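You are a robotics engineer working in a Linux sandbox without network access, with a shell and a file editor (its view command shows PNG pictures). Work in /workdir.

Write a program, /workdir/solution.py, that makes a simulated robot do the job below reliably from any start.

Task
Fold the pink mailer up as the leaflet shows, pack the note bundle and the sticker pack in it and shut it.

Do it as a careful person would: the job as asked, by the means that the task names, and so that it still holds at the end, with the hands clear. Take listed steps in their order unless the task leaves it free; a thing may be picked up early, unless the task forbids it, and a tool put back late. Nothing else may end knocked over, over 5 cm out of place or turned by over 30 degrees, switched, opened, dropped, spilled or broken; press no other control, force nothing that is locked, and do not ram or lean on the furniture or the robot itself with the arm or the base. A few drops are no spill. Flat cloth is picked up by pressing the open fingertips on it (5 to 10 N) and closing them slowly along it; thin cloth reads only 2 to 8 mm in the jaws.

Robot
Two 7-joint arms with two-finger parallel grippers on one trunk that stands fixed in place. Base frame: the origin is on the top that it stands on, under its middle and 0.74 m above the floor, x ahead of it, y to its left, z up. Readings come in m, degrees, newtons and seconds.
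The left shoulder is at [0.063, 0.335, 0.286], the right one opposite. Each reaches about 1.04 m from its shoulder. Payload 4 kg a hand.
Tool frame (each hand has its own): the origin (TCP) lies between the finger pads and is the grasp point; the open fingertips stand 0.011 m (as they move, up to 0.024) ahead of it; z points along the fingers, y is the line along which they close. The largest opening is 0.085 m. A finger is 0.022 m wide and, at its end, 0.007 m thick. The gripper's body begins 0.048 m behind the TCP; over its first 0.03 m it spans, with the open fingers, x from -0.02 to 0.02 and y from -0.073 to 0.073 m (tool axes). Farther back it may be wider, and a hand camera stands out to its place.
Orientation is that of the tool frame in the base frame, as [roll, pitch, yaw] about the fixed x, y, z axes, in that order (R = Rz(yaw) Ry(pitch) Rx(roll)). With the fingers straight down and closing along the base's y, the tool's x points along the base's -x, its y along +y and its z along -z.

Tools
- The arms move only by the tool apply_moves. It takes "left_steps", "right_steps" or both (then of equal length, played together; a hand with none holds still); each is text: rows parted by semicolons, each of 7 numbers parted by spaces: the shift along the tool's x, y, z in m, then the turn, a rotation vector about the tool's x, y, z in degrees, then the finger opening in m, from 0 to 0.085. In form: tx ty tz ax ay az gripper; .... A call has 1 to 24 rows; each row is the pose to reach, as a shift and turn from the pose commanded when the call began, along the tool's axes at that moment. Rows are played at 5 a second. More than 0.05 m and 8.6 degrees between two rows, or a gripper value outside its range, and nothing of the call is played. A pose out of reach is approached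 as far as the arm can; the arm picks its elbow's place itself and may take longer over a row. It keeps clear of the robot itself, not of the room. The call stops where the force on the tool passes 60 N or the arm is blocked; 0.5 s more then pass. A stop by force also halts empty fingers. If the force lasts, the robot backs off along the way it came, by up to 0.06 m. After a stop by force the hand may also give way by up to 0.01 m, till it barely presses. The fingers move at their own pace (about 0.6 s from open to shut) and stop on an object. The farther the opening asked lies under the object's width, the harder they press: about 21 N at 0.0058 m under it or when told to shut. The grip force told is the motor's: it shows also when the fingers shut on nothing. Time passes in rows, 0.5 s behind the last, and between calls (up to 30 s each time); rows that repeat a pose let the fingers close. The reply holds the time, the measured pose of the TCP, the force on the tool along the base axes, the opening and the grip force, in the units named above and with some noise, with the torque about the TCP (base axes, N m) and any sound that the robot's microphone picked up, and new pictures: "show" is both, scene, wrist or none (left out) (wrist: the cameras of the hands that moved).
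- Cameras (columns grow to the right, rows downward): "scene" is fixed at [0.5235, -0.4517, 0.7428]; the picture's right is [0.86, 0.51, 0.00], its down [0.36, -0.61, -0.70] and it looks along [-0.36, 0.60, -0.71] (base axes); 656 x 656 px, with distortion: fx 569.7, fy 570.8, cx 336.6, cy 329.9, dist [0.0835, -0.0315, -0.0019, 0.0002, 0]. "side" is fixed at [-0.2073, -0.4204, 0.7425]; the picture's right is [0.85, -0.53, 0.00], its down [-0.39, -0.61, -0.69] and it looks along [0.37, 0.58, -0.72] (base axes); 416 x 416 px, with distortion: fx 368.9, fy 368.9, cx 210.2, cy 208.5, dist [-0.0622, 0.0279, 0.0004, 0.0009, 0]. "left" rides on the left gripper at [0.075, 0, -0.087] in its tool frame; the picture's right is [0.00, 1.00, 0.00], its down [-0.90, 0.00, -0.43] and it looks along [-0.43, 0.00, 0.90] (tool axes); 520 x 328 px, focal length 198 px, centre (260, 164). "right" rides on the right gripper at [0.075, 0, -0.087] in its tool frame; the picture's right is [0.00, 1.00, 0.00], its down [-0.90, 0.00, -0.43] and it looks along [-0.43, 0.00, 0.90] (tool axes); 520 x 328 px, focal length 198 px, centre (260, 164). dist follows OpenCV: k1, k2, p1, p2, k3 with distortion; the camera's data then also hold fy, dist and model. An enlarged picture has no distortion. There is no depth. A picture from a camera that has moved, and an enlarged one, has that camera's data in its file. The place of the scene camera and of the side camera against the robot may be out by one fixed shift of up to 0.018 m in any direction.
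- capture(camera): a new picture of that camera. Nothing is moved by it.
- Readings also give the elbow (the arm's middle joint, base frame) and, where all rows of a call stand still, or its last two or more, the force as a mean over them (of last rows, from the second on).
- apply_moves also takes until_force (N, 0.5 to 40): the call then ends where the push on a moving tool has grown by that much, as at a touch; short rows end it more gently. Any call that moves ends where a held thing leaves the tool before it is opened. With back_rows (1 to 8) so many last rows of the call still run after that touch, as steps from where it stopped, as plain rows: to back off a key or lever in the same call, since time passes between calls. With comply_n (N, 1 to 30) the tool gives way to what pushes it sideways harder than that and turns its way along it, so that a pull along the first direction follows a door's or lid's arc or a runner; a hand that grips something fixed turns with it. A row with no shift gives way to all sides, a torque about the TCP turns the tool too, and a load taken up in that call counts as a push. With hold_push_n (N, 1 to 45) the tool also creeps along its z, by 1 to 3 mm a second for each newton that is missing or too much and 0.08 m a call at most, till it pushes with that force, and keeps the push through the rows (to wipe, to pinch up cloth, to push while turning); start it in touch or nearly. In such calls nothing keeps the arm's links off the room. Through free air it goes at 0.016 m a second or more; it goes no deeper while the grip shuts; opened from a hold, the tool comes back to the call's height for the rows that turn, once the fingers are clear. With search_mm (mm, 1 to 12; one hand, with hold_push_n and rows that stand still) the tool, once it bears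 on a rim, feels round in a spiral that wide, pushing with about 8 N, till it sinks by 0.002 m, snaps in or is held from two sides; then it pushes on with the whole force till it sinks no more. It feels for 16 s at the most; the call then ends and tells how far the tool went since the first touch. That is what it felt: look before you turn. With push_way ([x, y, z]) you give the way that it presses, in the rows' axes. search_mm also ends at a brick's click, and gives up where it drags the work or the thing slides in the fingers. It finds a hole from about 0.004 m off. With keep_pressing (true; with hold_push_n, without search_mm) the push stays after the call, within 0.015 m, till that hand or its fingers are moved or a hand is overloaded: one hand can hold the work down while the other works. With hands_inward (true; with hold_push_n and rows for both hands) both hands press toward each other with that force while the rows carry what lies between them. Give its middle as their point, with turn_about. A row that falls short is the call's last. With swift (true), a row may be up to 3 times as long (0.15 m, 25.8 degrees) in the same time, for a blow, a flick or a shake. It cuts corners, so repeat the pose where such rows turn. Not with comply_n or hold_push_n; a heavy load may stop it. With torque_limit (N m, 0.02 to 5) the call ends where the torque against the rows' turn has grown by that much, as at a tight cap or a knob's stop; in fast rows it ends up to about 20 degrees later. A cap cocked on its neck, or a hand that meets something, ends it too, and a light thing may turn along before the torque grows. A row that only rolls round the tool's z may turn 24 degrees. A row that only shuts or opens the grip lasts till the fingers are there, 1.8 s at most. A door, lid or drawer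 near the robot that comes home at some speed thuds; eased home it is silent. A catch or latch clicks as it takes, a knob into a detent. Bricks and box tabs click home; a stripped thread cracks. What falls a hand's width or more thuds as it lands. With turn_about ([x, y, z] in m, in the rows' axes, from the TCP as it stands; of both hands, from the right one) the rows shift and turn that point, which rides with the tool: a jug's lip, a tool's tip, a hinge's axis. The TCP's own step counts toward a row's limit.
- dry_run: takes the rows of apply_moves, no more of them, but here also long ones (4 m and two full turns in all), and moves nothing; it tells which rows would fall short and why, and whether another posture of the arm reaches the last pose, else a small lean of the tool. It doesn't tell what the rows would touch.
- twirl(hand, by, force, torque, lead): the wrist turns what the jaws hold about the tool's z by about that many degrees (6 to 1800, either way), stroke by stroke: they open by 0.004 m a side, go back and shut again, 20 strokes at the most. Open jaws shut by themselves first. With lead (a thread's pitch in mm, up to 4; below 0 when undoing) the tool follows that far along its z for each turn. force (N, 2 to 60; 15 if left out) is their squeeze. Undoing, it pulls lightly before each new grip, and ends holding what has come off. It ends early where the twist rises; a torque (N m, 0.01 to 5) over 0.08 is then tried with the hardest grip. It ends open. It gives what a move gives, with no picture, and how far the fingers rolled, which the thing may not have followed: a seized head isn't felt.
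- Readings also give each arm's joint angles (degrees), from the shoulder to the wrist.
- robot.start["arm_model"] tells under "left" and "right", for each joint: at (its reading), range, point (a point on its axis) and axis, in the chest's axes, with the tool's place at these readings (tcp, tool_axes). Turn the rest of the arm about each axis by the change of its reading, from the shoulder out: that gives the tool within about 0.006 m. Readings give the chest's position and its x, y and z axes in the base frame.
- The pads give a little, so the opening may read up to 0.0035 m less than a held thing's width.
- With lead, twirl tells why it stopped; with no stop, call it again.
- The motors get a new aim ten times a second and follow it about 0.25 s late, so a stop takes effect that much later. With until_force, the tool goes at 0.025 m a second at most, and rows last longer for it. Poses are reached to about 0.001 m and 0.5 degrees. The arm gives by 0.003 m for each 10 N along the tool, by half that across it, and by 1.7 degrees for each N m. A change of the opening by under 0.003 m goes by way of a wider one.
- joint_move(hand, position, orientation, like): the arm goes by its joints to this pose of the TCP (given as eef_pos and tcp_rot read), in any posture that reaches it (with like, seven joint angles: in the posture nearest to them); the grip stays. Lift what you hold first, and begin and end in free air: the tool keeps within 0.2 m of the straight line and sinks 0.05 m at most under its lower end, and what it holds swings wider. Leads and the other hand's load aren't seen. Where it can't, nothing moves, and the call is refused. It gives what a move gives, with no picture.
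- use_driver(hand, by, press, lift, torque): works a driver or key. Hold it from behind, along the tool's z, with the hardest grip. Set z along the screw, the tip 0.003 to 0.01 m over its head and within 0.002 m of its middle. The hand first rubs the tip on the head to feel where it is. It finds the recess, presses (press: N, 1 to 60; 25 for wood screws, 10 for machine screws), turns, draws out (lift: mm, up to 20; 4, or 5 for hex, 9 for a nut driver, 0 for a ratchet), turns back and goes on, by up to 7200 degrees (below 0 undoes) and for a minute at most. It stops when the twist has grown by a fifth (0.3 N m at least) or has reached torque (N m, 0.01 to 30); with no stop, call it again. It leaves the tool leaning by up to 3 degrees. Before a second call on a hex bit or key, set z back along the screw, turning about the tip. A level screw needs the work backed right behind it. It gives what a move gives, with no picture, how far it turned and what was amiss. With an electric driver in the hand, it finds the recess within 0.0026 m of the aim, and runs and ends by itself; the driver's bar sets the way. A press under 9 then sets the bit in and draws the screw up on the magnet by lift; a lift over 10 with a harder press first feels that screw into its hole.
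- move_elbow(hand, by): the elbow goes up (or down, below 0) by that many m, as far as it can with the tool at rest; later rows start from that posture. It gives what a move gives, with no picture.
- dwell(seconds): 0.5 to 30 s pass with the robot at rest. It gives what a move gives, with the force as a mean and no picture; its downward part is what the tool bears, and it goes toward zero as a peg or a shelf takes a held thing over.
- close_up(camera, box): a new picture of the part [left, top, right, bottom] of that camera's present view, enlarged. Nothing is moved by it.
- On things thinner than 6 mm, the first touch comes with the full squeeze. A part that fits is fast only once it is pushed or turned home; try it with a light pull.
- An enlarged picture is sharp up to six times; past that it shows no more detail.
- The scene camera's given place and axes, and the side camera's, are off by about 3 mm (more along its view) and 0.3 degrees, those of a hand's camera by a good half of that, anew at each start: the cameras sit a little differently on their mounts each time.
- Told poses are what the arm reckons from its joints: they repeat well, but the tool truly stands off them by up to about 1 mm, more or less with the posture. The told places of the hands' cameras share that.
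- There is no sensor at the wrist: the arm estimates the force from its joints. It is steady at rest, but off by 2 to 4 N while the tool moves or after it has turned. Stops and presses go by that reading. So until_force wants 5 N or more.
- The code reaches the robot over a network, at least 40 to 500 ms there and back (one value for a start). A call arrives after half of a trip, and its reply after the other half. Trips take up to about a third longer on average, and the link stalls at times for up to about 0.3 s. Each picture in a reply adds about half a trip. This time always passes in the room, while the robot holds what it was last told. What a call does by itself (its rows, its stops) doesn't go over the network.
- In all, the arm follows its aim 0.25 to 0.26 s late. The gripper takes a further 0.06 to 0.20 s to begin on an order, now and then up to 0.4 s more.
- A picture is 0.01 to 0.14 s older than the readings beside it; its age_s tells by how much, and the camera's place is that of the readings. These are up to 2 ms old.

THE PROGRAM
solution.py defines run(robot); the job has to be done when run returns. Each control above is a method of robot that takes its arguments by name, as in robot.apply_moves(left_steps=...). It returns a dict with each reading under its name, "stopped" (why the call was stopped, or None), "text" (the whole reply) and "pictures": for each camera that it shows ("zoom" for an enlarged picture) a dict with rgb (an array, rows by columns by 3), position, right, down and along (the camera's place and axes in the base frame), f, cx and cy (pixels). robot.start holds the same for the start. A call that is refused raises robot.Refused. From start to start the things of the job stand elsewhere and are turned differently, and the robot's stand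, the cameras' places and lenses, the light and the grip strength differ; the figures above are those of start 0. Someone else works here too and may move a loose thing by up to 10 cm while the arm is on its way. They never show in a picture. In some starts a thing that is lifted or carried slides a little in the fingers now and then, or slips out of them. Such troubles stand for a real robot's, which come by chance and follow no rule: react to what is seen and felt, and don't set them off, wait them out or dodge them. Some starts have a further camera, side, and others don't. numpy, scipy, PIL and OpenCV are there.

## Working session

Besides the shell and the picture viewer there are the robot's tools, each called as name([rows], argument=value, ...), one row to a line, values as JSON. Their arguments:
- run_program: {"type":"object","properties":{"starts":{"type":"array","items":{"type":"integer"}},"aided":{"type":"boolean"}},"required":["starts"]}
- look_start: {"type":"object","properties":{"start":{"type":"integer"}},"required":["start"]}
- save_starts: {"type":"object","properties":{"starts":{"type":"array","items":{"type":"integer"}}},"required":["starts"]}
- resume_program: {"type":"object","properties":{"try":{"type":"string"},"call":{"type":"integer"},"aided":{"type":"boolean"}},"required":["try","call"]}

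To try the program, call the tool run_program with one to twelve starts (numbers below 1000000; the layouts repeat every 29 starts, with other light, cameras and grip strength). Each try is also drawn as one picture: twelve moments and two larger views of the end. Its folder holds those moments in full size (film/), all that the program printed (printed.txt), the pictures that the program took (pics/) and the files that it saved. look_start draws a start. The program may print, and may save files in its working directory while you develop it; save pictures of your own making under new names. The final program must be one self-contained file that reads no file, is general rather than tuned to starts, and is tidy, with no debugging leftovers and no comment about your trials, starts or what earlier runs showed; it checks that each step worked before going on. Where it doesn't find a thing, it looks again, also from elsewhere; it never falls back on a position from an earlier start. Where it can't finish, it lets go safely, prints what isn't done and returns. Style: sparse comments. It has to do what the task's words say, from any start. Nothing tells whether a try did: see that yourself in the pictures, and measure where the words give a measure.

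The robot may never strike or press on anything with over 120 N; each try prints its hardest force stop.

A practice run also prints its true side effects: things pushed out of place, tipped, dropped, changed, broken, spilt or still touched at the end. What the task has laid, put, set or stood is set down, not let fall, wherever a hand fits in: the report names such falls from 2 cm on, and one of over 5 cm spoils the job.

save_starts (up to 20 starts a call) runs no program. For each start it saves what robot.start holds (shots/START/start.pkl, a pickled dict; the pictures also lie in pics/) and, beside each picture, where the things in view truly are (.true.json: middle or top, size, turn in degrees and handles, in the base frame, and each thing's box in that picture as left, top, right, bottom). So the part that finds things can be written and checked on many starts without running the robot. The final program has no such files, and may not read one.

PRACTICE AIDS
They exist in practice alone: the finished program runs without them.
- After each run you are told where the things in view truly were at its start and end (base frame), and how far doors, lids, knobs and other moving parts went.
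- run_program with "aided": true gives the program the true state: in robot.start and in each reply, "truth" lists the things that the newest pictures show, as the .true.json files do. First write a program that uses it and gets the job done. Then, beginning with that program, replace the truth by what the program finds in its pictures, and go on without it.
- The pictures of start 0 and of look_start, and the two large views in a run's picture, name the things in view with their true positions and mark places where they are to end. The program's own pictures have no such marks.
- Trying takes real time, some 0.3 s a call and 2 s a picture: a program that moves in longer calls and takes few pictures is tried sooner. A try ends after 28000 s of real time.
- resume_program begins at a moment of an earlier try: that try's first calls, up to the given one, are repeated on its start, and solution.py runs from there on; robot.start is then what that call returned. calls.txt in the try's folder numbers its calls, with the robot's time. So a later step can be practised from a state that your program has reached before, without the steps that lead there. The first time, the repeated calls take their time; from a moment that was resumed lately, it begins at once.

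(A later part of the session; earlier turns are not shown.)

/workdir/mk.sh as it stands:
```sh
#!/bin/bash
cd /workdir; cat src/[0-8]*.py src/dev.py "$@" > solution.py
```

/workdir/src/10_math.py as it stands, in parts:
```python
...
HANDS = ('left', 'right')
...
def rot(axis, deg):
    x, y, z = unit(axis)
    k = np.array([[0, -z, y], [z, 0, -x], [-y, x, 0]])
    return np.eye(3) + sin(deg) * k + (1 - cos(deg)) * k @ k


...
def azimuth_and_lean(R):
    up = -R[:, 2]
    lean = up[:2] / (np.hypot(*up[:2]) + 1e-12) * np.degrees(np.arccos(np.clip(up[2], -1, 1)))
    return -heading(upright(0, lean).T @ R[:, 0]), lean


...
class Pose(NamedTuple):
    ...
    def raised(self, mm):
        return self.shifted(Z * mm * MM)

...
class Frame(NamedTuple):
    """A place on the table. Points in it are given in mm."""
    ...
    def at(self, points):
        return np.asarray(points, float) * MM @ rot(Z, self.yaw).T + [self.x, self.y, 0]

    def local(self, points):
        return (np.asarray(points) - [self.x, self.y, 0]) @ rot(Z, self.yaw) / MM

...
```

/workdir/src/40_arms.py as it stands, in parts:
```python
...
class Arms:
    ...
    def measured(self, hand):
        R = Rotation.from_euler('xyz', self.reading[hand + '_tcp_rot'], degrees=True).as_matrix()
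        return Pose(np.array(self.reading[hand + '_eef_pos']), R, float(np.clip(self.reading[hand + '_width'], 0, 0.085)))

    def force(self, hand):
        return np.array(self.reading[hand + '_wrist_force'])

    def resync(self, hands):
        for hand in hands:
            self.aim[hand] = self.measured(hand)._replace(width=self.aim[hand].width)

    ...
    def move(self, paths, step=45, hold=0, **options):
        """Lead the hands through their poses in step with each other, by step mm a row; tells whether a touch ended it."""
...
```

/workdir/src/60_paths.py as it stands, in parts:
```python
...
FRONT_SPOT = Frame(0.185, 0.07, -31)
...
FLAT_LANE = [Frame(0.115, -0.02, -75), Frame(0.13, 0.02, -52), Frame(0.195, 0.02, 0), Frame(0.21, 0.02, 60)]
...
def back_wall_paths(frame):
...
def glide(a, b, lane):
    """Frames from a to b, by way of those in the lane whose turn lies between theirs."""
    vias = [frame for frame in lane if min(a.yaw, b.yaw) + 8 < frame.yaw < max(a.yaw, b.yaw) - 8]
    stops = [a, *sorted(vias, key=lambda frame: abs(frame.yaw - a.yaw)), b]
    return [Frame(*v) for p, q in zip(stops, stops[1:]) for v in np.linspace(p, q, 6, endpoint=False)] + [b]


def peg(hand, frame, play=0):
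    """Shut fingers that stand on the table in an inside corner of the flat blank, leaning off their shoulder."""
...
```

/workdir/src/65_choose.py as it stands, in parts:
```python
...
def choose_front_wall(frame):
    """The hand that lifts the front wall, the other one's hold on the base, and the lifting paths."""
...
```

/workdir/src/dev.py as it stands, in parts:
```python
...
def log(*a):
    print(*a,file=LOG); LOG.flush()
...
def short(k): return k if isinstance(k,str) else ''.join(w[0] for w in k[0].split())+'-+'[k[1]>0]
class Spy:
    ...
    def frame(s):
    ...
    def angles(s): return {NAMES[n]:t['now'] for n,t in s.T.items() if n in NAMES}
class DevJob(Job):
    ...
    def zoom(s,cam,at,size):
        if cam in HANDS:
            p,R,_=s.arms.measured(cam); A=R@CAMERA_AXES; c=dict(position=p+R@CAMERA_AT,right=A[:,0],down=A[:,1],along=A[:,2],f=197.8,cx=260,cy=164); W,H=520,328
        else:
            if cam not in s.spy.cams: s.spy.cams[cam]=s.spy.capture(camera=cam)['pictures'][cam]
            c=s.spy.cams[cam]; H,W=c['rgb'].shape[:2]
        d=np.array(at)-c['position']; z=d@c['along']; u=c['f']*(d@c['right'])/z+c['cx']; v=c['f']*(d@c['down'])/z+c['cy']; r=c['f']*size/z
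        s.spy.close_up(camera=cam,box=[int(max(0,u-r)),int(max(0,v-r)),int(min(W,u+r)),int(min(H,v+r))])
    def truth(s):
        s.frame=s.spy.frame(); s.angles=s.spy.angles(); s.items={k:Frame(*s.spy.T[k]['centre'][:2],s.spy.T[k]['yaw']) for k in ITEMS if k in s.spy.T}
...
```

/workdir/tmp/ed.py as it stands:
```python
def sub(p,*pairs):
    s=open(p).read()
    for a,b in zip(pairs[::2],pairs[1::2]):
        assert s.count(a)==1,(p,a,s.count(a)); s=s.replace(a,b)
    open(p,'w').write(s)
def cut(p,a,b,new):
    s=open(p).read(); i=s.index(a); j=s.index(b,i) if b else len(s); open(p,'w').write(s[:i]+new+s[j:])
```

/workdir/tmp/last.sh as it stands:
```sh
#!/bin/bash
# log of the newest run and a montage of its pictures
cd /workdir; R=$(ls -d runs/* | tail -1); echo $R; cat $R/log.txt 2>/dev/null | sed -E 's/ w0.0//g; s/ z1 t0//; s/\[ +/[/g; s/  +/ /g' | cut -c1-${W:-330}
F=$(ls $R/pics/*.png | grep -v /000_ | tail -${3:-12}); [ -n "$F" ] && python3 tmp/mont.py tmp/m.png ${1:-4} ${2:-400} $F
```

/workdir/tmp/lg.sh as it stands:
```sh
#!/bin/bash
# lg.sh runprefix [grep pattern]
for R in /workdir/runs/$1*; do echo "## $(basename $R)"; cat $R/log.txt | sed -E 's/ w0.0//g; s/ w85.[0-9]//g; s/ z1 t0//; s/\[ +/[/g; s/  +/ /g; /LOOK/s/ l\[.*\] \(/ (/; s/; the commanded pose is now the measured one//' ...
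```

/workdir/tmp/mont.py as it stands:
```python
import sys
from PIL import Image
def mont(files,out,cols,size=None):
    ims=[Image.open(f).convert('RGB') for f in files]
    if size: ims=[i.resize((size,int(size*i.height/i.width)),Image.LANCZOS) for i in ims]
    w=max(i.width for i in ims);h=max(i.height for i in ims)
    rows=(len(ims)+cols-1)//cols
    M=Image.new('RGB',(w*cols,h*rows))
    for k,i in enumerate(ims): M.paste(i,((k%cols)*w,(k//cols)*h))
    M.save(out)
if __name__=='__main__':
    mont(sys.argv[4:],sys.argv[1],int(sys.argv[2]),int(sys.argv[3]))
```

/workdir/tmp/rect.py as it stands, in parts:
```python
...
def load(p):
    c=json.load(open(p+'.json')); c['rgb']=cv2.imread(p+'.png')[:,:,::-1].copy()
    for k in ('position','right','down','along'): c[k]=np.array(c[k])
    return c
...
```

```bash
cd /workdir && for s in 30 51 58; do W=260 tmp/lg.sh 043_start$s | grep -v -E '^ (File|  )|^==|\^' | tail -9; echo; done; W=200 tmp/lg.sh 043_start42 | grep -v -E '^ (File|  )|^==|\^|items' | sed -n 8,32p
```

```text
 line 1210, in main
 for step in j.steps(): j.achieve(*step)
 log('==',what); super().achieve(what,*a)
 self.inspect()
 self.travel(REST, 0.08)
 super().travel(goals,*a,**k)
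 self.arms.travel(goals, self.obstacles(but) if self.frame else [], floor)
 raise OutOfReach('the %s hand fell short of its place' % hand)
<run_path>.OutOfReach: the right hand fell short of its place

 line 1210, in main
 for step in j.steps(): j.achieve(*step)
 log('==',what); super().achieve(what,*a)
 self.inspect()
 self.travel(REST, 0.08)
 super().travel(goals,*a,**k)
 self.arms.travel(goals, self.obstacles(but) if self.frame else [], floor)
 raise OutOfReach('the %s hand fell short of its place' % hand)
<run_path>.OutOfReach: the right hand fell short of its place

 line 1210, in main
 for step in j.steps(): j.achieve(*step)
 log('==',what); super().achieve(what,*a)
 self.inspect()
 self.travel(REST, 0.08)
 super().travel(goals,*a,**k)
 self.arms.travel(goals, self.obstacles(but) if self.frame else [], floor)
 raise OutOfReach('the %s hand fell short of its place' % hand)
<run_path>.OutOfReach: the right hand fell short of its place

24 gripped t51 l[-670 12 258] F[4 -3 2] r[-329 -51 7] F[1 2 1] w49.2 (131 -135 -100.9) 
27 carried t62 l[-670 12 258] F[4 -2 3] r[-522 91 35] F[1 -1 0] w49.2 (131 -135 -100.9) 
28 down t64 l[-670 12 258] F[4 -2 3] r[-523 92 7] F[0 0 2] w49.2 (131 -135 -100.9) 
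34 LOOK inspect t71 l[-309 92 210] F[2 -1 1] r[-13 148 208] F[0 1 -1] w82.8 (130 -135 -101.1) 
39 LOOK arrive t80 (131 -135 -101.2) 
40 pegs t83 l[-87 230 0] F[1 0 3] r[116 120 2] F[3 3 5] (131 -135 -101.2) 
43 turned t96 l[-134 253 3] F[3 -8 10] r[75 159 2] F[2 -4 6] (190 27 -35.7) 
48 LOOK inspect t101 (192 28 -35.6) 
55 LOOK arrive t118 (192 28 -35.6) 
56 pinned t121 l[56 -130 14] F[1 -2 0] r[55 24 3] F[3 -4 21] (192 28 -35.6) 
57 lift t126 l[56 -101 43] F[1 -3 -1] r[55 24 3] F[3 -2 22] (193 29 -35.7) front=9
60 over t146 l[57 -37 20] F[2 -3 3] r[55 23 3] F[0 2 19] (196 33 -35.2) front=141 fe-=-7 fe+=-7
69 LOOK inspect t165 (195 32 -35.3) front=84
73 LOOK arrive t171 (195 32 -35.3) front=84
74 grip t175 l[31 -56 26] F[0 -3 3] w2.0 r[313 -209 241] F[2 1 -2] (194 31 -35.2) front=90
75 carried t177 l[31 -56 26] F[-2 -4 3] w2.0 r[232 -320 241] F[2 0 -1] (190 49 -15.1) front=90
81 LOOK inspect t184 (190 49 -15.2) front=84
85 LOOK arrive t187 (190 49 -15.1) front=84
87 pinned t192 l[1 290 14] F[-2 -3 1] r[-1 -28 5] F[1 -1 22] (190 49 -15.2) front=81
88 lift t196 l[0 268 39] F[-3 8 8] r[-1 -27 5] F[1 -4 20] (190 47 -15.5) front=81 fe-=3 flap=49
92 over t221 l[-2 32 19] F[-3 0 14] r[-1 -27 5] F[2 -4 22] (189 47 -15.2) back=28 front=81 fe-=3 w-=-69 lid=165 w+=-69 flap=-75
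99 LOOK inspect t231 (190 48 -15.4) back=20 front=81 w-=-38 lid=104 w+=-38 flap=-46
103 LOOK arrive t235 (190 48 -15.4) back=20 front=81 fe-=2 lid=104 w+=-38 flap=-46
105 pinned t240 l[0 291 13] F[-2 -4 2] r[-2 -28 5] F[1 -1 21] (190 48 -15.5) back=20 front=81 fe-=2 lid=104 flap=-46
106 lift t244 l[1 263 37] F[0 -3 1] r[-2 -27 5] F[1 -1 21] (190 48 -15.4) back=20 front=81 fe-=2 lid=104 w+=-38 flap=-46
```

```bash
cd /workdir && for s in 30 51 58; do W=300 tmp/lg.sh 043_start$s | grep -E '^[0-9]+ | >>|While' | tail -$([ $s = 58 ] && echo 22 || echo 8); echo; done; W=200 tmp/lg.sh 043 ' over '
```

```text
60 lift t139 l[-2 268 39] F[0 5 9] r[-1 -28 5] F[2 -4 23] (195 43 -11.6) front=81 fe-=-18 fe+=-9 flap=49
64 over t166 l[0 31 18] F[0 -3 12] r[-1 -28 5] F[0 -1 21] (195 43 -11.4) back=26 front=81 fe-=-18 w-=-72 lid=166 fe+=-9 w+=-72 flap=-72
71 LOOK inspect t177 (195 43 -11.3) back=19 front=81 w-=-40 lid=105 fe+=-9 w+=-40 flap=-45
75 LOOK arrive t181 (195 43 -11.4) back=19 front=81 fe-=-18 w-=-40 lid=105 fe+=-9 w+=-40 flap=-45
77 pinned t186 l[-1 291 12] F[0 -4 1] r[0 -28 5] F[1 -1 23] (195 43 -11.5) back=19 front=81 fe-=-18 lid=105 fe+=-9 w+=-40 flap=-45
78 lift t191 l[0 262 36] F[-1 -4 1] r[0 -29 5] F[1 -2 23] (195 43 -11.5) back=19 front=81 fe-=-18 lid=105 fe+=-9 w+=-40 flap=-45
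 >> 81 ['left hand out of reach, approached as far as the arm can: row 1 (row 1: joint 4 at its end (1 is at the shoulder); short by 0.01 m and 0.0 degrees)']
While trying to raise the back wall: a hand fell short of its place.

42 LOOK inspect t103 (207 -16 104.0) front=88 fe-=-10 fe+=-10
46 LOOK arrive t111 (207 -16 104.0) front=88 fe-=-10 fe+=-10
47 grip t115 l[31 -56 26] F[7 5 6] w2.1 r[-324 -45 241] F[-1 1 0] (207 -16 104.1) front=90 fe-=-10 fe+=-10
48 carried t121 l[31 -56 26] F[0 -1 0] w2.1 r[229 -321 241] F[0 -2 0] (189 49 -14.6) front=90 fe-=-44 fe+=-10
55 LOOK inspect t133 (196 44 -11.0) front=88 fe+=-10
59 LOOK arrive t137 (196 44 -11.0) front=88 fe-=-18 fe+=-10
61 pinned t142 l[0 290 13] F[-6 3 7] r[0 -26 11] F[-2 -3 41] (196 44 -11.0) front=89 fe-=-18 fe+=-10
While trying to raise the back wall: the holding finger met something else than the card.

118 LOOK inspect t262 (226 0 90.2) fe-=70 fe+=70
122 LOOK arrive t266 (226 0 90.2) back=77 front=76 fe-=70 fe+=70
123 pinned t268 l[117 -22 70] F[2 -1 0] r[-47 -3 3] F[-4 -2 28] (226 0 90.2) back=77 front=76 fe-=70 fe+=70
127 squared t282 l[85 2 75] F[3 0 1] r[-47 -2 3] F[-4 -2 26] (226 0 90.4) back=83 front=87 fe-=70
129 lift t289 l[186 0 49] F[9 -1 10] r[-47 -3 3] F[-5 -1 24] (225 -1 90.8) back=82 front=87 fe-=70 i+=57 r+=4
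133 LOOK roll_side t290 (225 -1 90.8) back=82 front=87 fe-=70 lid=-26 i+=25
 >> 136 ['stopped in row 19 (left hand): the held thing left the tool']
137 roll t307 l[81 30 25] F[1 -2 1] w16.6 r[-48 -3 2] F[-7 -2 48] (225 -0 90.8) back=83 front=87 fe-=70 i+=131 r+=36
140 latch t313 l[81 29 14] F[3 -1 34] w11.9 r[-48 -3 2] F[-6 -1 48] (225 -0 91.1) back=83 front=87 fe-=70 i+=97 r+=77
141 latch t315 l[81 29 14] F[4 1 34] w11.9 r[-48 -3 2] F[-6 0 48] (225 -0 91.1) back=83 front=87 fe-=70 i+=98 r+=76
142 latch t319 l[82 29 14] F[4 1 30] w11.9 r[-48 -3 2] F[-6 0 47] (225 -0 91.1) back=83 front=87 fe-=70 i+=99 r+=76
143 latch t322 l[81 28 13] F[4 1 33] w12.2 r[-48 -3 2] F[-6 0 47] (225 -0 91.1) back=83 front=87 fe-=70 i+=100 r+=75
144 latch t324 l[82 29 13] F[4 1 32] w11.9 r[-47 -3 2] F[-6 0 47] (225 -0 91.1) back=83 front=87 fe-=70 i+=100 r+=75
145 latch t327 l[82 28 14] F[3 0 30] w11.5 r[-47 -3 2] F[-6 0 47] (225 -0 91.1) back=83 front=87 fe-=70 i+=101 r+=75
146 latch t329 l[82 29 14] F[4 0 32] w12.2 r[-47 -3 2] F[-6 0 48] (225 -0 91.1) back=83 front=87 fe-=70 i+=101 r+=74
147 latch t332 l[82 28 14] F[5 0 32] w11.9 r[-47 -3 2] F[-5 -1 48] (225 -0 91.1) back=83 front=87 fe-=70 i+=102 r+=74
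148 latch t334 l[82 29 14] F[5 0 33] w11.9 r[-47 -3 2] F[-5 -1 47] (225 -0 91.1) back=83 front=87 fe-=70 i+=102 r+=74
149 latch t337 l[82 29 14] F[5 0 32] w11.5 r[-47 -3 2] F[-5 -1 48] (225 -0 91.1) back=83 front=87 fe-=70 i+=103 r+=73
150 latch t340 l[82 29 14] F[4 0 32] w12.2 r[-47 -3 2] F[-5 -1 47] (225 -0 91.1) back=83 front=87 fe-=70 i+=105 r+=72
151 latch t342 l[82 29 14] F[5 0 30] w11.9 r[-47 -3 3] F[-5 -1 47] (226 -0 91.0) back=83 front=87 fe-=70 i+=105 r+=72
152 latch t345 l[82 29 14] F[4 0 32] w11.9 r[-47 -3 3] F[-5 -1 47] (226 -0 91.0) back=83 front=87 fe-=70 i+=105 r+=72
153 latch t348 l[82 30 14] F[4 1 32] w12.2 r[-47 -3 3] F[-5 0 47] (226 -0 91.0) back=83 front=87 fe-=70 i+=106 r+=72

## 043_start30
33 over t82 l[-9 23 3] F[2 2 22] r[-25 -31 19] F[-1 -4 4] (189 -14 106.5) front=147 fe-=-22 fe+=-22
64 over t166 l[0 31 18] F[0 -3 12] r[-1 -28 5] F[0 -1 21] (195 43 -11.4) back=26 front=81 fe-=-18 w-=-72 lid=166 fe+=-9 w+=-72 flap=-72
## 043_start42
60 over t146 l[57 -37 20] F[2 -3 3] r[55 23 3] F[0 2 19] (196 33 -35.2) front=141 fe-=-7 fe+=-7
92 over t221 l[-2 32 19] F[-3 0 14] r[-1 -27 5] F[2 -4 22] (189 47 -15.2) back=28 front=81 fe-=3 w-=-69 lid=165 w+=-69 flap=-75
110 over t269 l[-2 30 17] F[-3 0 14] r[-2 -27 5] F[1 -2 20] (190 48 -15.5) back=26 front=81 fe-=2 w-=-72 lid=166 w+=-72 flap=-73
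128 over t316 l[0 30 17] F[-2 -1 15] r[0 -27 5] F[1 0 19] (190 48 -15.6) back=26 front=81 fe-=2 w-=-72 lid=166 w+=-72 flap=-73
146 over t364 l[0 29 18] F[-3 -1 12] r[-1 -28 5] F[2 -3 18] (190 49 -15.8) back=27 front=81 fe-=2 w-=-71 lid=166 w+=-71 flap=-72
164 over t412 l[-1 29 17] F[-3 0 16] r[-1 -28 4] F[4 -2 20] (190 49 -15.6) back=26 front=81 fe-=2 w-=-72 lid=166 w+=-72 flap=-72
## 043_start51
35 over t92 l[24 -31 18] F[5 3 12] r[7 24 3] F[-5 6 26] (207 -16 104.0) front=147 fe-=-23 fe+=-23
## 043_start58
34 over t82 l[-25 -32 19] F[3 -5 5] r[-8 22 2] F[-3 -1 20] (161 111 114.9) front=146 fe-=-18 fe+=-18
66 over t158 l[-1 32 16] F[1 8 9] r[0 -27 5] F[4 -4 22] (196 44 -12.5) back=148 front=82 be-=-26 fe-=-18 lid=-50 be+=-26 fe+=-6 flap=16
```

```bash
cd /workdir
cat >> src/dev.py <<'E'
def B(j,h,keys,tag=''):
    a=j.spy.angles(); f=j.spy.frame(); m=j.arms.measured(h)
    log(j.spy.n+N0,tag,f.local(m.tip).round(1),(j.arms.force(h)@rot(Z,f.yaw)).round().astype(int),' '.join('%s=%.0f'%(short(k),a[k]) for k in keys),'(%.1f %.1f %.1f)'%(f.x*1e3,f.y*1e3,f.yaw))
def resume(j):
    for c in ('scene','left','right'): j.spy.capture(camera=c)
    j.truth()
E
cat > exp/a7.py <<'E'
N0=56
def main(j):
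    resume(j); arms=j.arms
    f=Frame(*pickle.load(open('/workdir/runs/043_start42/look052.pkl','rb'))['tframe']) if 0 else Frame(0.1918,0.028,-35.6)
    log(j.frame)
    hand, hold, (ready, lift, under, fold, leave) = choose_front_wall(f)
    log(hand,azimuth_and_lean(rot(Z,-f.yaw)@ready.R))
    for p in lift[:2]+lift[4:]:
        arms.move({hand:p},step=5); B(j,hand,['front'])
E
./mk.sh exp/a7.py
```

```text
(no output)
```

resume_program(try="043_start42", call=56, aided=true)

```text
start 42: the program ran to its end; ended at 133 s after 11 calls; force stops 0; side effects: wj mailer is still touched; picture: runs/044_start42/film.png
truly, at the start (base frame, m): pink mailer middle [0.131, -0.135, 0.001], turned -101.0 degrees; note bundle middle [0.171, 0.278, 0.009], turned -125.0 degrees; pink mailer inside top [0.134, -0.136, 0.002], turned -101.0 degrees; sticker pack middle [0.217, -0.363, 0.009], turned 57.0 degrees; leaflet middle [0.515, -0.098, 0.133], turned -90.0 degrees; pink mailer left lid wing middle [0.316, -0.071, 0.001], turned to 0.0 degrees (shut 90.0, open 0.0); pink mailer tuck flap middle [0.374, -0.183, 0.001], turned to -0.0 degrees (shut 90.0, open 0.0); pink mailer lid middle [0.295, -0.168, 0.001], turned to -0.0 degrees (shut 90.0, open 0.0); pink mailer right lid wing middle [0.278, -0.265, 0.001], turned to 0.0 degrees (shut 90.0, open 0.0); pink mailer left back ear middle [0.233, -0.045, 0.001], turned to 0.0 degrees (shut 90.0, open 0.0)
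truly, at the end (base frame, m): pink mailer middle [0.193, 0.029, 0.001], turned -36.0 degrees; note bundle middle [0.32, 0.361, 0.009], turned -60.0 degrees; pink mailer inside top [0.195, 0.032, 0.002], turned -36.0 degrees; sticker pack middle [0.217, -0.363, 0.009], turned 57.0 degrees; pink mailer right outer wall middle [0.286, -0.038, 0.001], turned to 0.0 degrees (shut 90.0, open 0.0); pink mailer front wall middle [0.144, -0.039, 0.006], turned to 9.2 degrees (shut 90.0, open 0.0); pink mailer right back ear middle [0.329, 0.033, 0.001], turned to 0.2 degrees (shut 90.0, open 0.0); pink mailer right front ear middle [0.233, -0.101, 0.005], turned to 0.0 degrees (shut 90.0, open 0.0); pink mailer back wall middle [0.242, 0.098, 0.001], turned to 0.0 degrees (shut 90.0, open 0.0); pink mailer right wall top middle [0.311, -0.056, 0.001], turned to 0.0 degrees (shut 90.0, open 0.0); pink mailer right inner wall middle [0.336, -0.073, 0.001], turned to -0.0 degrees (shut 90.0, open 0.0); pink mailer right lid wing middle [0.372, 0.109, 0.001], turned to 0.0 degrees (shut 90.0, open 0.0); pink mailer lid middle [0.291, 0.165, 0.001], turned to -0.0 degrees (shut 90.0, open 0.0); pink mailer left front ear middle [0.057, 0.025, 0.005], turned to -0.5 degrees (shut 90.0, open 0.0); pink mailer left outer wall middle [0.1, 0.096, 0.001], turned to 0.1 degrees (shut 90.0, open 0.0); pink mailer left back ear middle [0.154, 0.159, 0.001], turned to 0.1 degrees (shut 90.0, open 0.0)
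truly, parts that move: pink mailer left lid wing turns from 90 (shut) to 0 (open) degrees: 0 at the start, 0 to 0.1 on the way, 0.1 at the end; pink mailer tuck flap turns from 90 (shut) to 0 (open) degrees: -0 at the start, -0 to 0.5 on the way, 0.5 at the end; pink mailer lid turns from 90 (shut) to 0 (open) degrees: -0 at the start, -0 to -0 on the way, -0 at the end; pink mailer right lid wing turns from 90 (shut) to 0 (open) degrees: 0 at the start, 0 to 0 on the way, 0 at the end; pink mailer left back ear turns from 90 (shut) to 0 (open) degrees: 0 at the start, 0 to 0.1 on the way, 0.1 at the end; pink mailer back wall turns from 90 (shut) to 0 (open) degrees: -0 at the start, -0 to -0 on the way, 0 at the end; pink mailer right back ear turns from 90 (shut) to 0 (open) degrees: 0 at the start, 0 to 0.2 on the way, 0.2 at the end; pink mailer right outer wall turns from 90 (shut) to 0 (open) degrees: -0 at the start, -0 to -0 on the way, 0 at the end
```

```bash
cd /workdir && W=250 tmp/lg.sh 044
```

```text
## 044_start42
Frame(x=np.float64(0.192388700410068), y=np.float64(0.027884539403048678), yaw=np.float64(-35.567141263498094))
left (-90.0, array([-20., 0.]))
60 [53.8 -129.4 1. ] [2 -2 5] front=0 (192.4 27.9 -35.6)
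61 [53.5 -123.8 1.2] [0 -9 2] front=0 (192.4 27.9 -35.6)
62 [53.4 -123.6 6.1] [0 -8 -1] front=5 (193.0 28.8 -35.7)
63 [53.4 -122.8 11. ] [-1 -7 -1] front=10 (193.0 28.9 -35.6)
64 [53.3 -120.6 19. ] [-1 -6 -1] front=18 (193.0 28.9 -35.6)
65 [53.2 -116.7 28.3] [1 -6 -1] front=28 (193.0 28.9 -35.6)
66 [54.6 -108.1 35.5] [1 -1 0] front=9 (193.0 28.9 -35.6)
67 [54.5 -102.2 42.1] [2 -1 1] front=9 (193.0 28.9 -35.6)
```

```bash
cd /workdir && cat > exp/a7.py <<'E'
N0=88
def main(j):
    resume(j); arms=j.arms
    f=Frame(0.190,0.049,-15.1); hand='left'
    ready, lift, under, fold, leave = back_wall_paths(f)
    arms.move({hand:under[0]},step=20); arms.resync([hand])
    arms.move({hand:under},step=20); B(j,hand,['back','lid','flap'])
    for i,p in enumerate(fold[:8]):
        arms.move({hand:p},step=15); B(j,hand,['back','lid','flap'])
        if i in (3,4): j.zoom('scene',f.at((0,170,70)),0.13)
E
./mk.sh exp/a7.py
```

```text
(no output)
```

resume_program(try="043_start42", call=88, aided=true)

```text
start 42: the program ran to its end; ended at 214 s after 16 calls; force stops 0; side effects: wj mailer is still touched; wj mailer left front ear is still touched; wj mailer lid is still touched; picture: runs/045_start42/film.png
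truly, at the start (base frame, m): pink mailer middle [0.131, -0.135, 0.001], turned -101.0 degrees; note bundle middle [0.171, 0.278, 0.009], turned -125.0 degrees; pink mailer inside top [0.134, -0.136, 0.002], turned -101.0 degrees; sticker pack middle [0.217, -0.363, 0.009], turned 57.0 degrees; leaflet middle [0.515, -0.098, 0.133], turned -90.0 degrees; pink mailer left lid wing middle [0.316, -0.071, 0.001], turned to 0.0 degrees (shut 90.0, open 0.0); pink mailer tuck flap middle [0.374, -0.183, 0.001], turned to -0.0 degrees (shut 90.0, open 0.0); pink mailer lid middle [0.295, -0.168, 0.001], turned to -0.0 degrees (shut 90.0, open 0.0); pink mailer right lid wing middle [0.278, -0.265, 0.001], turned to 0.0 degrees (shut 90.0, open 0.0); pink mailer left back ear middle [0.233, -0.045, 0.001], turned to 0.0 degrees (shut 90.0, open 0.0)
truly, at the end (base frame, m): pink mailer middle [0.19, 0.048, 0.001], turned -15.0 degrees; note bundle middle [0.32, 0.361, 0.009], turned -60.0 degrees; pink mailer inside top [0.191, 0.051, 0.002], turned -15.0 degrees; sticker pack middle [0.217, -0.363, 0.009], turned 57.0 degrees; pink mailer front wall middle [0.174, -0.011, 0.029], turned to 81.4 degrees (shut 90.0, open 0.0); pink mailer lid middle [0.21, 0.121, 0.11], turned to 16.9 degrees (shut 90.0, open 0.0); pink mailer back wall middle [0.207, 0.11, 0.028], turned to 71.4 degrees (shut 90.0, open 0.0); pink mailer right front ear middle [0.278, -0.039, 0.028], turned to -0.7 degrees (shut 90.0, open 0.0); pink mailer right lid wing middle [0.305, 0.094, 0.112], turned to 0.1 degrees (shut 90.0, open 0.0); pink mailer left lid wing middle [0.114, 0.147, 0.112], turned to 0.2 degrees (shut 90.0, open 0.0); pink mailer right outer wall middle [0.3, 0.017, 0.001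], turned to 0.0 degrees (shut 90.0, open 0.0); pink mailer right back ear middle [0.311, 0.081, 0.027], turned to 0.2 degrees (shut 90.0, open 0.0); pink mailer left front ear middle [0.07, 0.02, 0.028], turned to 2.9 degrees (shut 90.0, open 0.0); pink mailer left back ear middle [0.103, 0.138, 0.027], turned to 0.3 degrees (shut 90.0, open 0.0); pink mailer tuck flap middle [0.208, 0.113, 0.188], turned to 22.7 degrees (shut 90.0, open 0.0); pink mailer left outer wall middle [0.079, 0.078, 0.001], turned to 0.3 degrees (shut 90.0, open 0.0)
truly, parts that move: pink mailer left lid wing turns from 90 (shut) to 0 (open) degrees: 0 at the start, 0 to 0.2 on the way, 0.2 at the end; pink mailer tuck flap turns from 90 (shut) to 0 (open) degrees: -0 at the start, -0 to 48.8 on the way, 22.7 at the end; pink mailer lid turns from 90 (shut) to 0 (open) degrees: -0 at the start, -0 to 37.4 on the way, 16.9 at the end; pink mailer right lid wing turns from 90 (shut) to 0 (open) degrees: 0 at the start, 0 to 0.1 on the way, 0.1 at the end; pink mailer left back ear turns from 90 (shut) to 0 (open) degrees: 0 at the start, 0 to 0.3 on the way, 0.3 at the end; pink mailer right outer wall turns from 90 (shut) to 0 (open) degrees: 0 at the start, 0 to 0.1 on the way, 0 at the end; pink mailer front wall turns from 90 (shut) to 0 (open) degrees: 0 at the start, 0 to 141.3 on the way, 81.4 at the end; pink mailer right back ear turns from 90 (shut) to 0 (open) degrees: 0.2 at the start, 0.2 to 0.2 on the way, 0.2 at the end
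```

```bash
cd /workdir && W=250 tmp/last.sh 2 520 2
```

```text
runs/045_start42
93 [-1.6 281.4 3.5] [-1 -3 2] back=-0 lid=0 flap=24 (189.6 47.1 -15.5)
94 [-1.7 274.5 11.5] [-1 -3 2] back=0 lid=1 flap=32 (189.6 47.1 -15.5)
95 [-1. 267.9 25.6] [-3 -3 2] back=3 lid=4 flap=30 (189.6 47.0 -15.4)
96 [-1. 250.7 49.9] [-2 -2 3] back=8 lid=8 flap=32 (189.5 47.1 -15.3)
97 [-0.2 216. 89.5] [-3 -1 1] back=20 lid=14 flap=31 (189.5 47.1 -15.3)
100 [-0.2 176.5 113.8] [-2 0 5] back=31 lid=24 flap=24 (189.5 47.1 -15.3)
102 [-0.5 138. 114.7] [-3 -2 3] back=36 lid=37 flap=23 (189.5 47.2 -15.2)
103 [0.2 106.7 90.9] [-2 -1 3] back=50 lid=35 flap=23 (189.5 47.4 -15.2)
104 [-0.1 83.5 48.5] [-2 -2 4] back=71 lid=17 flap=23 (189.6 47.8 -15.2)
```

View /workdir/tmp/m.png

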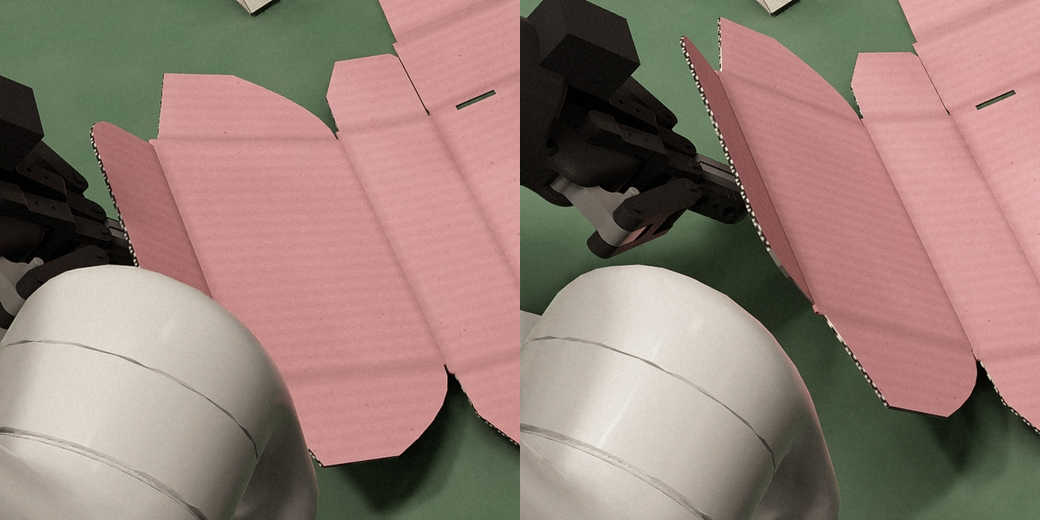

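```bash
cd /workdir && cat > exp/a7.py <<'E'
N0=40
def main(j):
    resume(j); arms=j.arms
    frames = glide(j.frame, FRONT_SPOT, FLAT_LANE)
    arms.move({h:arms.aim[h].raised(10) for h in HANDS}); arms.resync(HANDS)
    for f in frames[::2]:
        arms.move({hand: peg(hand, f) for hand in HANDS}, step=12); g=j.spy.frame()
        log(np.round(f,3),*[(g.local(arms.measured(h).tip).round(1),np.round(azimuth_and_lean(rot(Z,-g.yaw)@arms.aim[h].R)[1]),np.round(arms.force(h)@rot(Z,g.yaw))) for h in HANDS])
E
./mk.sh exp/a7.py
```

```text
(no output)
```

resume_program(try="043_start42", call=40, aided=true)

```text
start 42: the program ran to its end; ended at 103 s after 14 calls; force stops 0; side effects: wj mailer right dust is still touched; picture: runs/046_start42/film.png
truly, at the start (base frame, m): pink mailer middle [0.131, -0.135, 0.001], turned -101.0 degrees; note bundle middle [0.171, 0.278, 0.009], turned -125.0 degrees; pink mailer inside top [0.134, -0.136, 0.002], turned -101.0 degrees; sticker pack middle [0.217, -0.363, 0.009], turned 57.0 degrees; leaflet middle [0.515, -0.098, 0.133], turned -90.0 degrees; pink mailer left lid wing middle [0.316, -0.071, 0.001], turned to 0.0 degrees (shut 90.0, open 0.0); pink mailer tuck flap middle [0.374, -0.183, 0.001], turned to -0.0 degrees (shut 90.0, open 0.0); pink mailer lid middle [0.295, -0.168, 0.001], turned to -0.0 degrees (shut 90.0, open 0.0); pink mailer right lid wing middle [0.278, -0.265, 0.001], turned to 0.0 degrees (shut 90.0, open 0.0); pink mailer left back ear middle [0.233, -0.045, 0.001], turned to 0.0 degrees (shut 90.0, open 0.0)
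truly, at the end (base frame, m): pink mailer middle [0.201, 0.034, 0.001], turned -27.0 degrees; note bundle middle [0.32, 0.361, 0.009], turned -60.0 degrees; pink mailer inside top [0.202, 0.037, 0.002], turned -27.0 degrees; sticker pack middle [0.217, -0.363, 0.009], turned 57.0 degrees; pink mailer right lid wing middle [0.366, 0.14, 0.001], turned to 0.0 degrees (shut 90.0, open 0.0); pink mailer right back ear middle [0.334, 0.058, 0.001], turned to 0.1 degrees (shut 90.0, open 0.0); pink mailer left lid wing middle [0.19, 0.23, 0.001], turned to 0.1 degrees (shut 90.0, open 0.0); pink mailer tuck flap middle [0.313, 0.255, 0.001], turned to 0.2 degrees (shut 90.0, open 0.0); pink mailer lid middle [0.277, 0.183, 0.001], turned to 0.1 degrees (shut 90.0, open 0.0); pink mailer back wall middle [0.239, 0.109, 0.001], turned to -0.0 degrees (shut 90.0, open 0.0); pink mailer right outer wall middle [0.303, -0.018, 0.001], turned to 0.0 degrees (shut 90.0, open 0.0); plywood wall middle [0.192, 0.445, 0.044], turned -90.0 degrees; pink mailer right wall top middle [0.33, -0.032, 0.001], turned to 0.0 degrees (shut 90.0, open 0.0); flag middle [0.278, 0.452, 0.03], turned -160.0 degrees; pink mailer right inner wall middle [0.357, -0.046, 0.001], turned to 0.0 degrees (shut 90.0, open 0.0); plywood wall middle [0.154, 0.445, 0.044], turned -90.0 degrees
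truly, parts that move: pink mailer left lid wing turns from 90 (shut) to 0 (open) degrees: 0 at the start, 0 to 0.1 on the way, 0.1 at the end; pink mailer tuck flap turns from 90 (shut) to 0 (open) degrees: -0 at the start, -0 to 0.2 on the way, 0.2 at the end; pink mailer lid turns from 90 (shut) to 0 (open) degrees: -0 at the start, -0 to 0.1 on the way, 0.1 at the end; pink mailer right lid wing turns from 90 (shut) to 0 (open) degrees: 0 at the start, 0 to 0.1 on the way, 0 at the end; pink mailer left back ear turns from 90 (shut) to 0 (open) degrees: 0 at the start, 0 to 0 on the way, 0 at the end; pink mailer back wall turns from 90 (shut) to 0 (open) degrees: -0 at the start, -0 to -0 on the way, -0 at the end; pink mailer right back ear turns from 90 (shut) to 0 (open) degrees: 0 at the start, 0 to 0.1 on the way, 0.1 at the end; pink mailer right outer wall turns from 90 (shut) to 0 (open) degrees: -0 at the start, -0 to -0 on the way, 0 at the end
```

```bash
cd /workdir && W=250 tmp/lg.sh 046 | sed 's/array//g; s/[()]//g'
```

```text
## 046_start42
[0.131 -0.135 -101.15 ] [-86. , 229.9, -0.1], [0., 0.], [4., -1., 0.] [115.5, 118.2, 2.4], [-10., 16.], [0., 1., 6.]
[0.125 -0.097 -92.433] [-99.3, 226.4, -0.1], [0., 0.], [3., -1., 4.] [101.7, 113.4, 1.9], [-7., 10.], [4., 1., 6.]
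[0.12 -0.058 -83.717] [-91.7, 239. , -0.2], [0., -0.], [3., -2., 2.] [101. , 113.2, 1. ], [-5., 8.], [5., 1., 6.]
[0.115 -0.02 -75. ] [-89.5, 241.7, 0.7], [3., 2.], [3., -3., 2.] [100. , 112.4, 1.2], [-3., 5.], [3., 0., 5.]
[0.12 -0.007 -67.333] [-92.5, 243.9, 1. ], [6., 3.], [3., -3., 3.] [97.9, 114.9, 1.4], [-1., 3.], [4., -2., 8.]
[0.125 0.007 -59.667] [-94.2, 243.6, 1.6], [8., 3.], [1., -4., 2.] [97.1, 115.3, 1.5], [-0., 0.], [4., -3., 8.]
[0.13 0.02 -52. ] [-95.1, 244. , 1.8], [10., 4.], [2., -4., 4.] [96.1, 117.1, 1.4], [-0., 0.], [4., -2., 7.]
[0.148 0.037 -45. ] [-95.9, 248.1, 2.4], [13., 5.], [3., -5., 6.] [94.7, 121.8, 1.7], [-0., 0.], [2., -3., 7.]
[0.167 0.053 -38. ] [-97. , 254.1, 3.2], [16., 6.], [1., -5., 6.] [93.9, 127.5, 1.5], [-0., 0.], [3., -3., 7.]
[0.185 0.07 -31. ] [-100.7, 257.8, 3.6], [18., 7.], [0., -5., 7.] [93.6, 135.3, 1.7], [-0., 0.], [3., -4., 7.]
```

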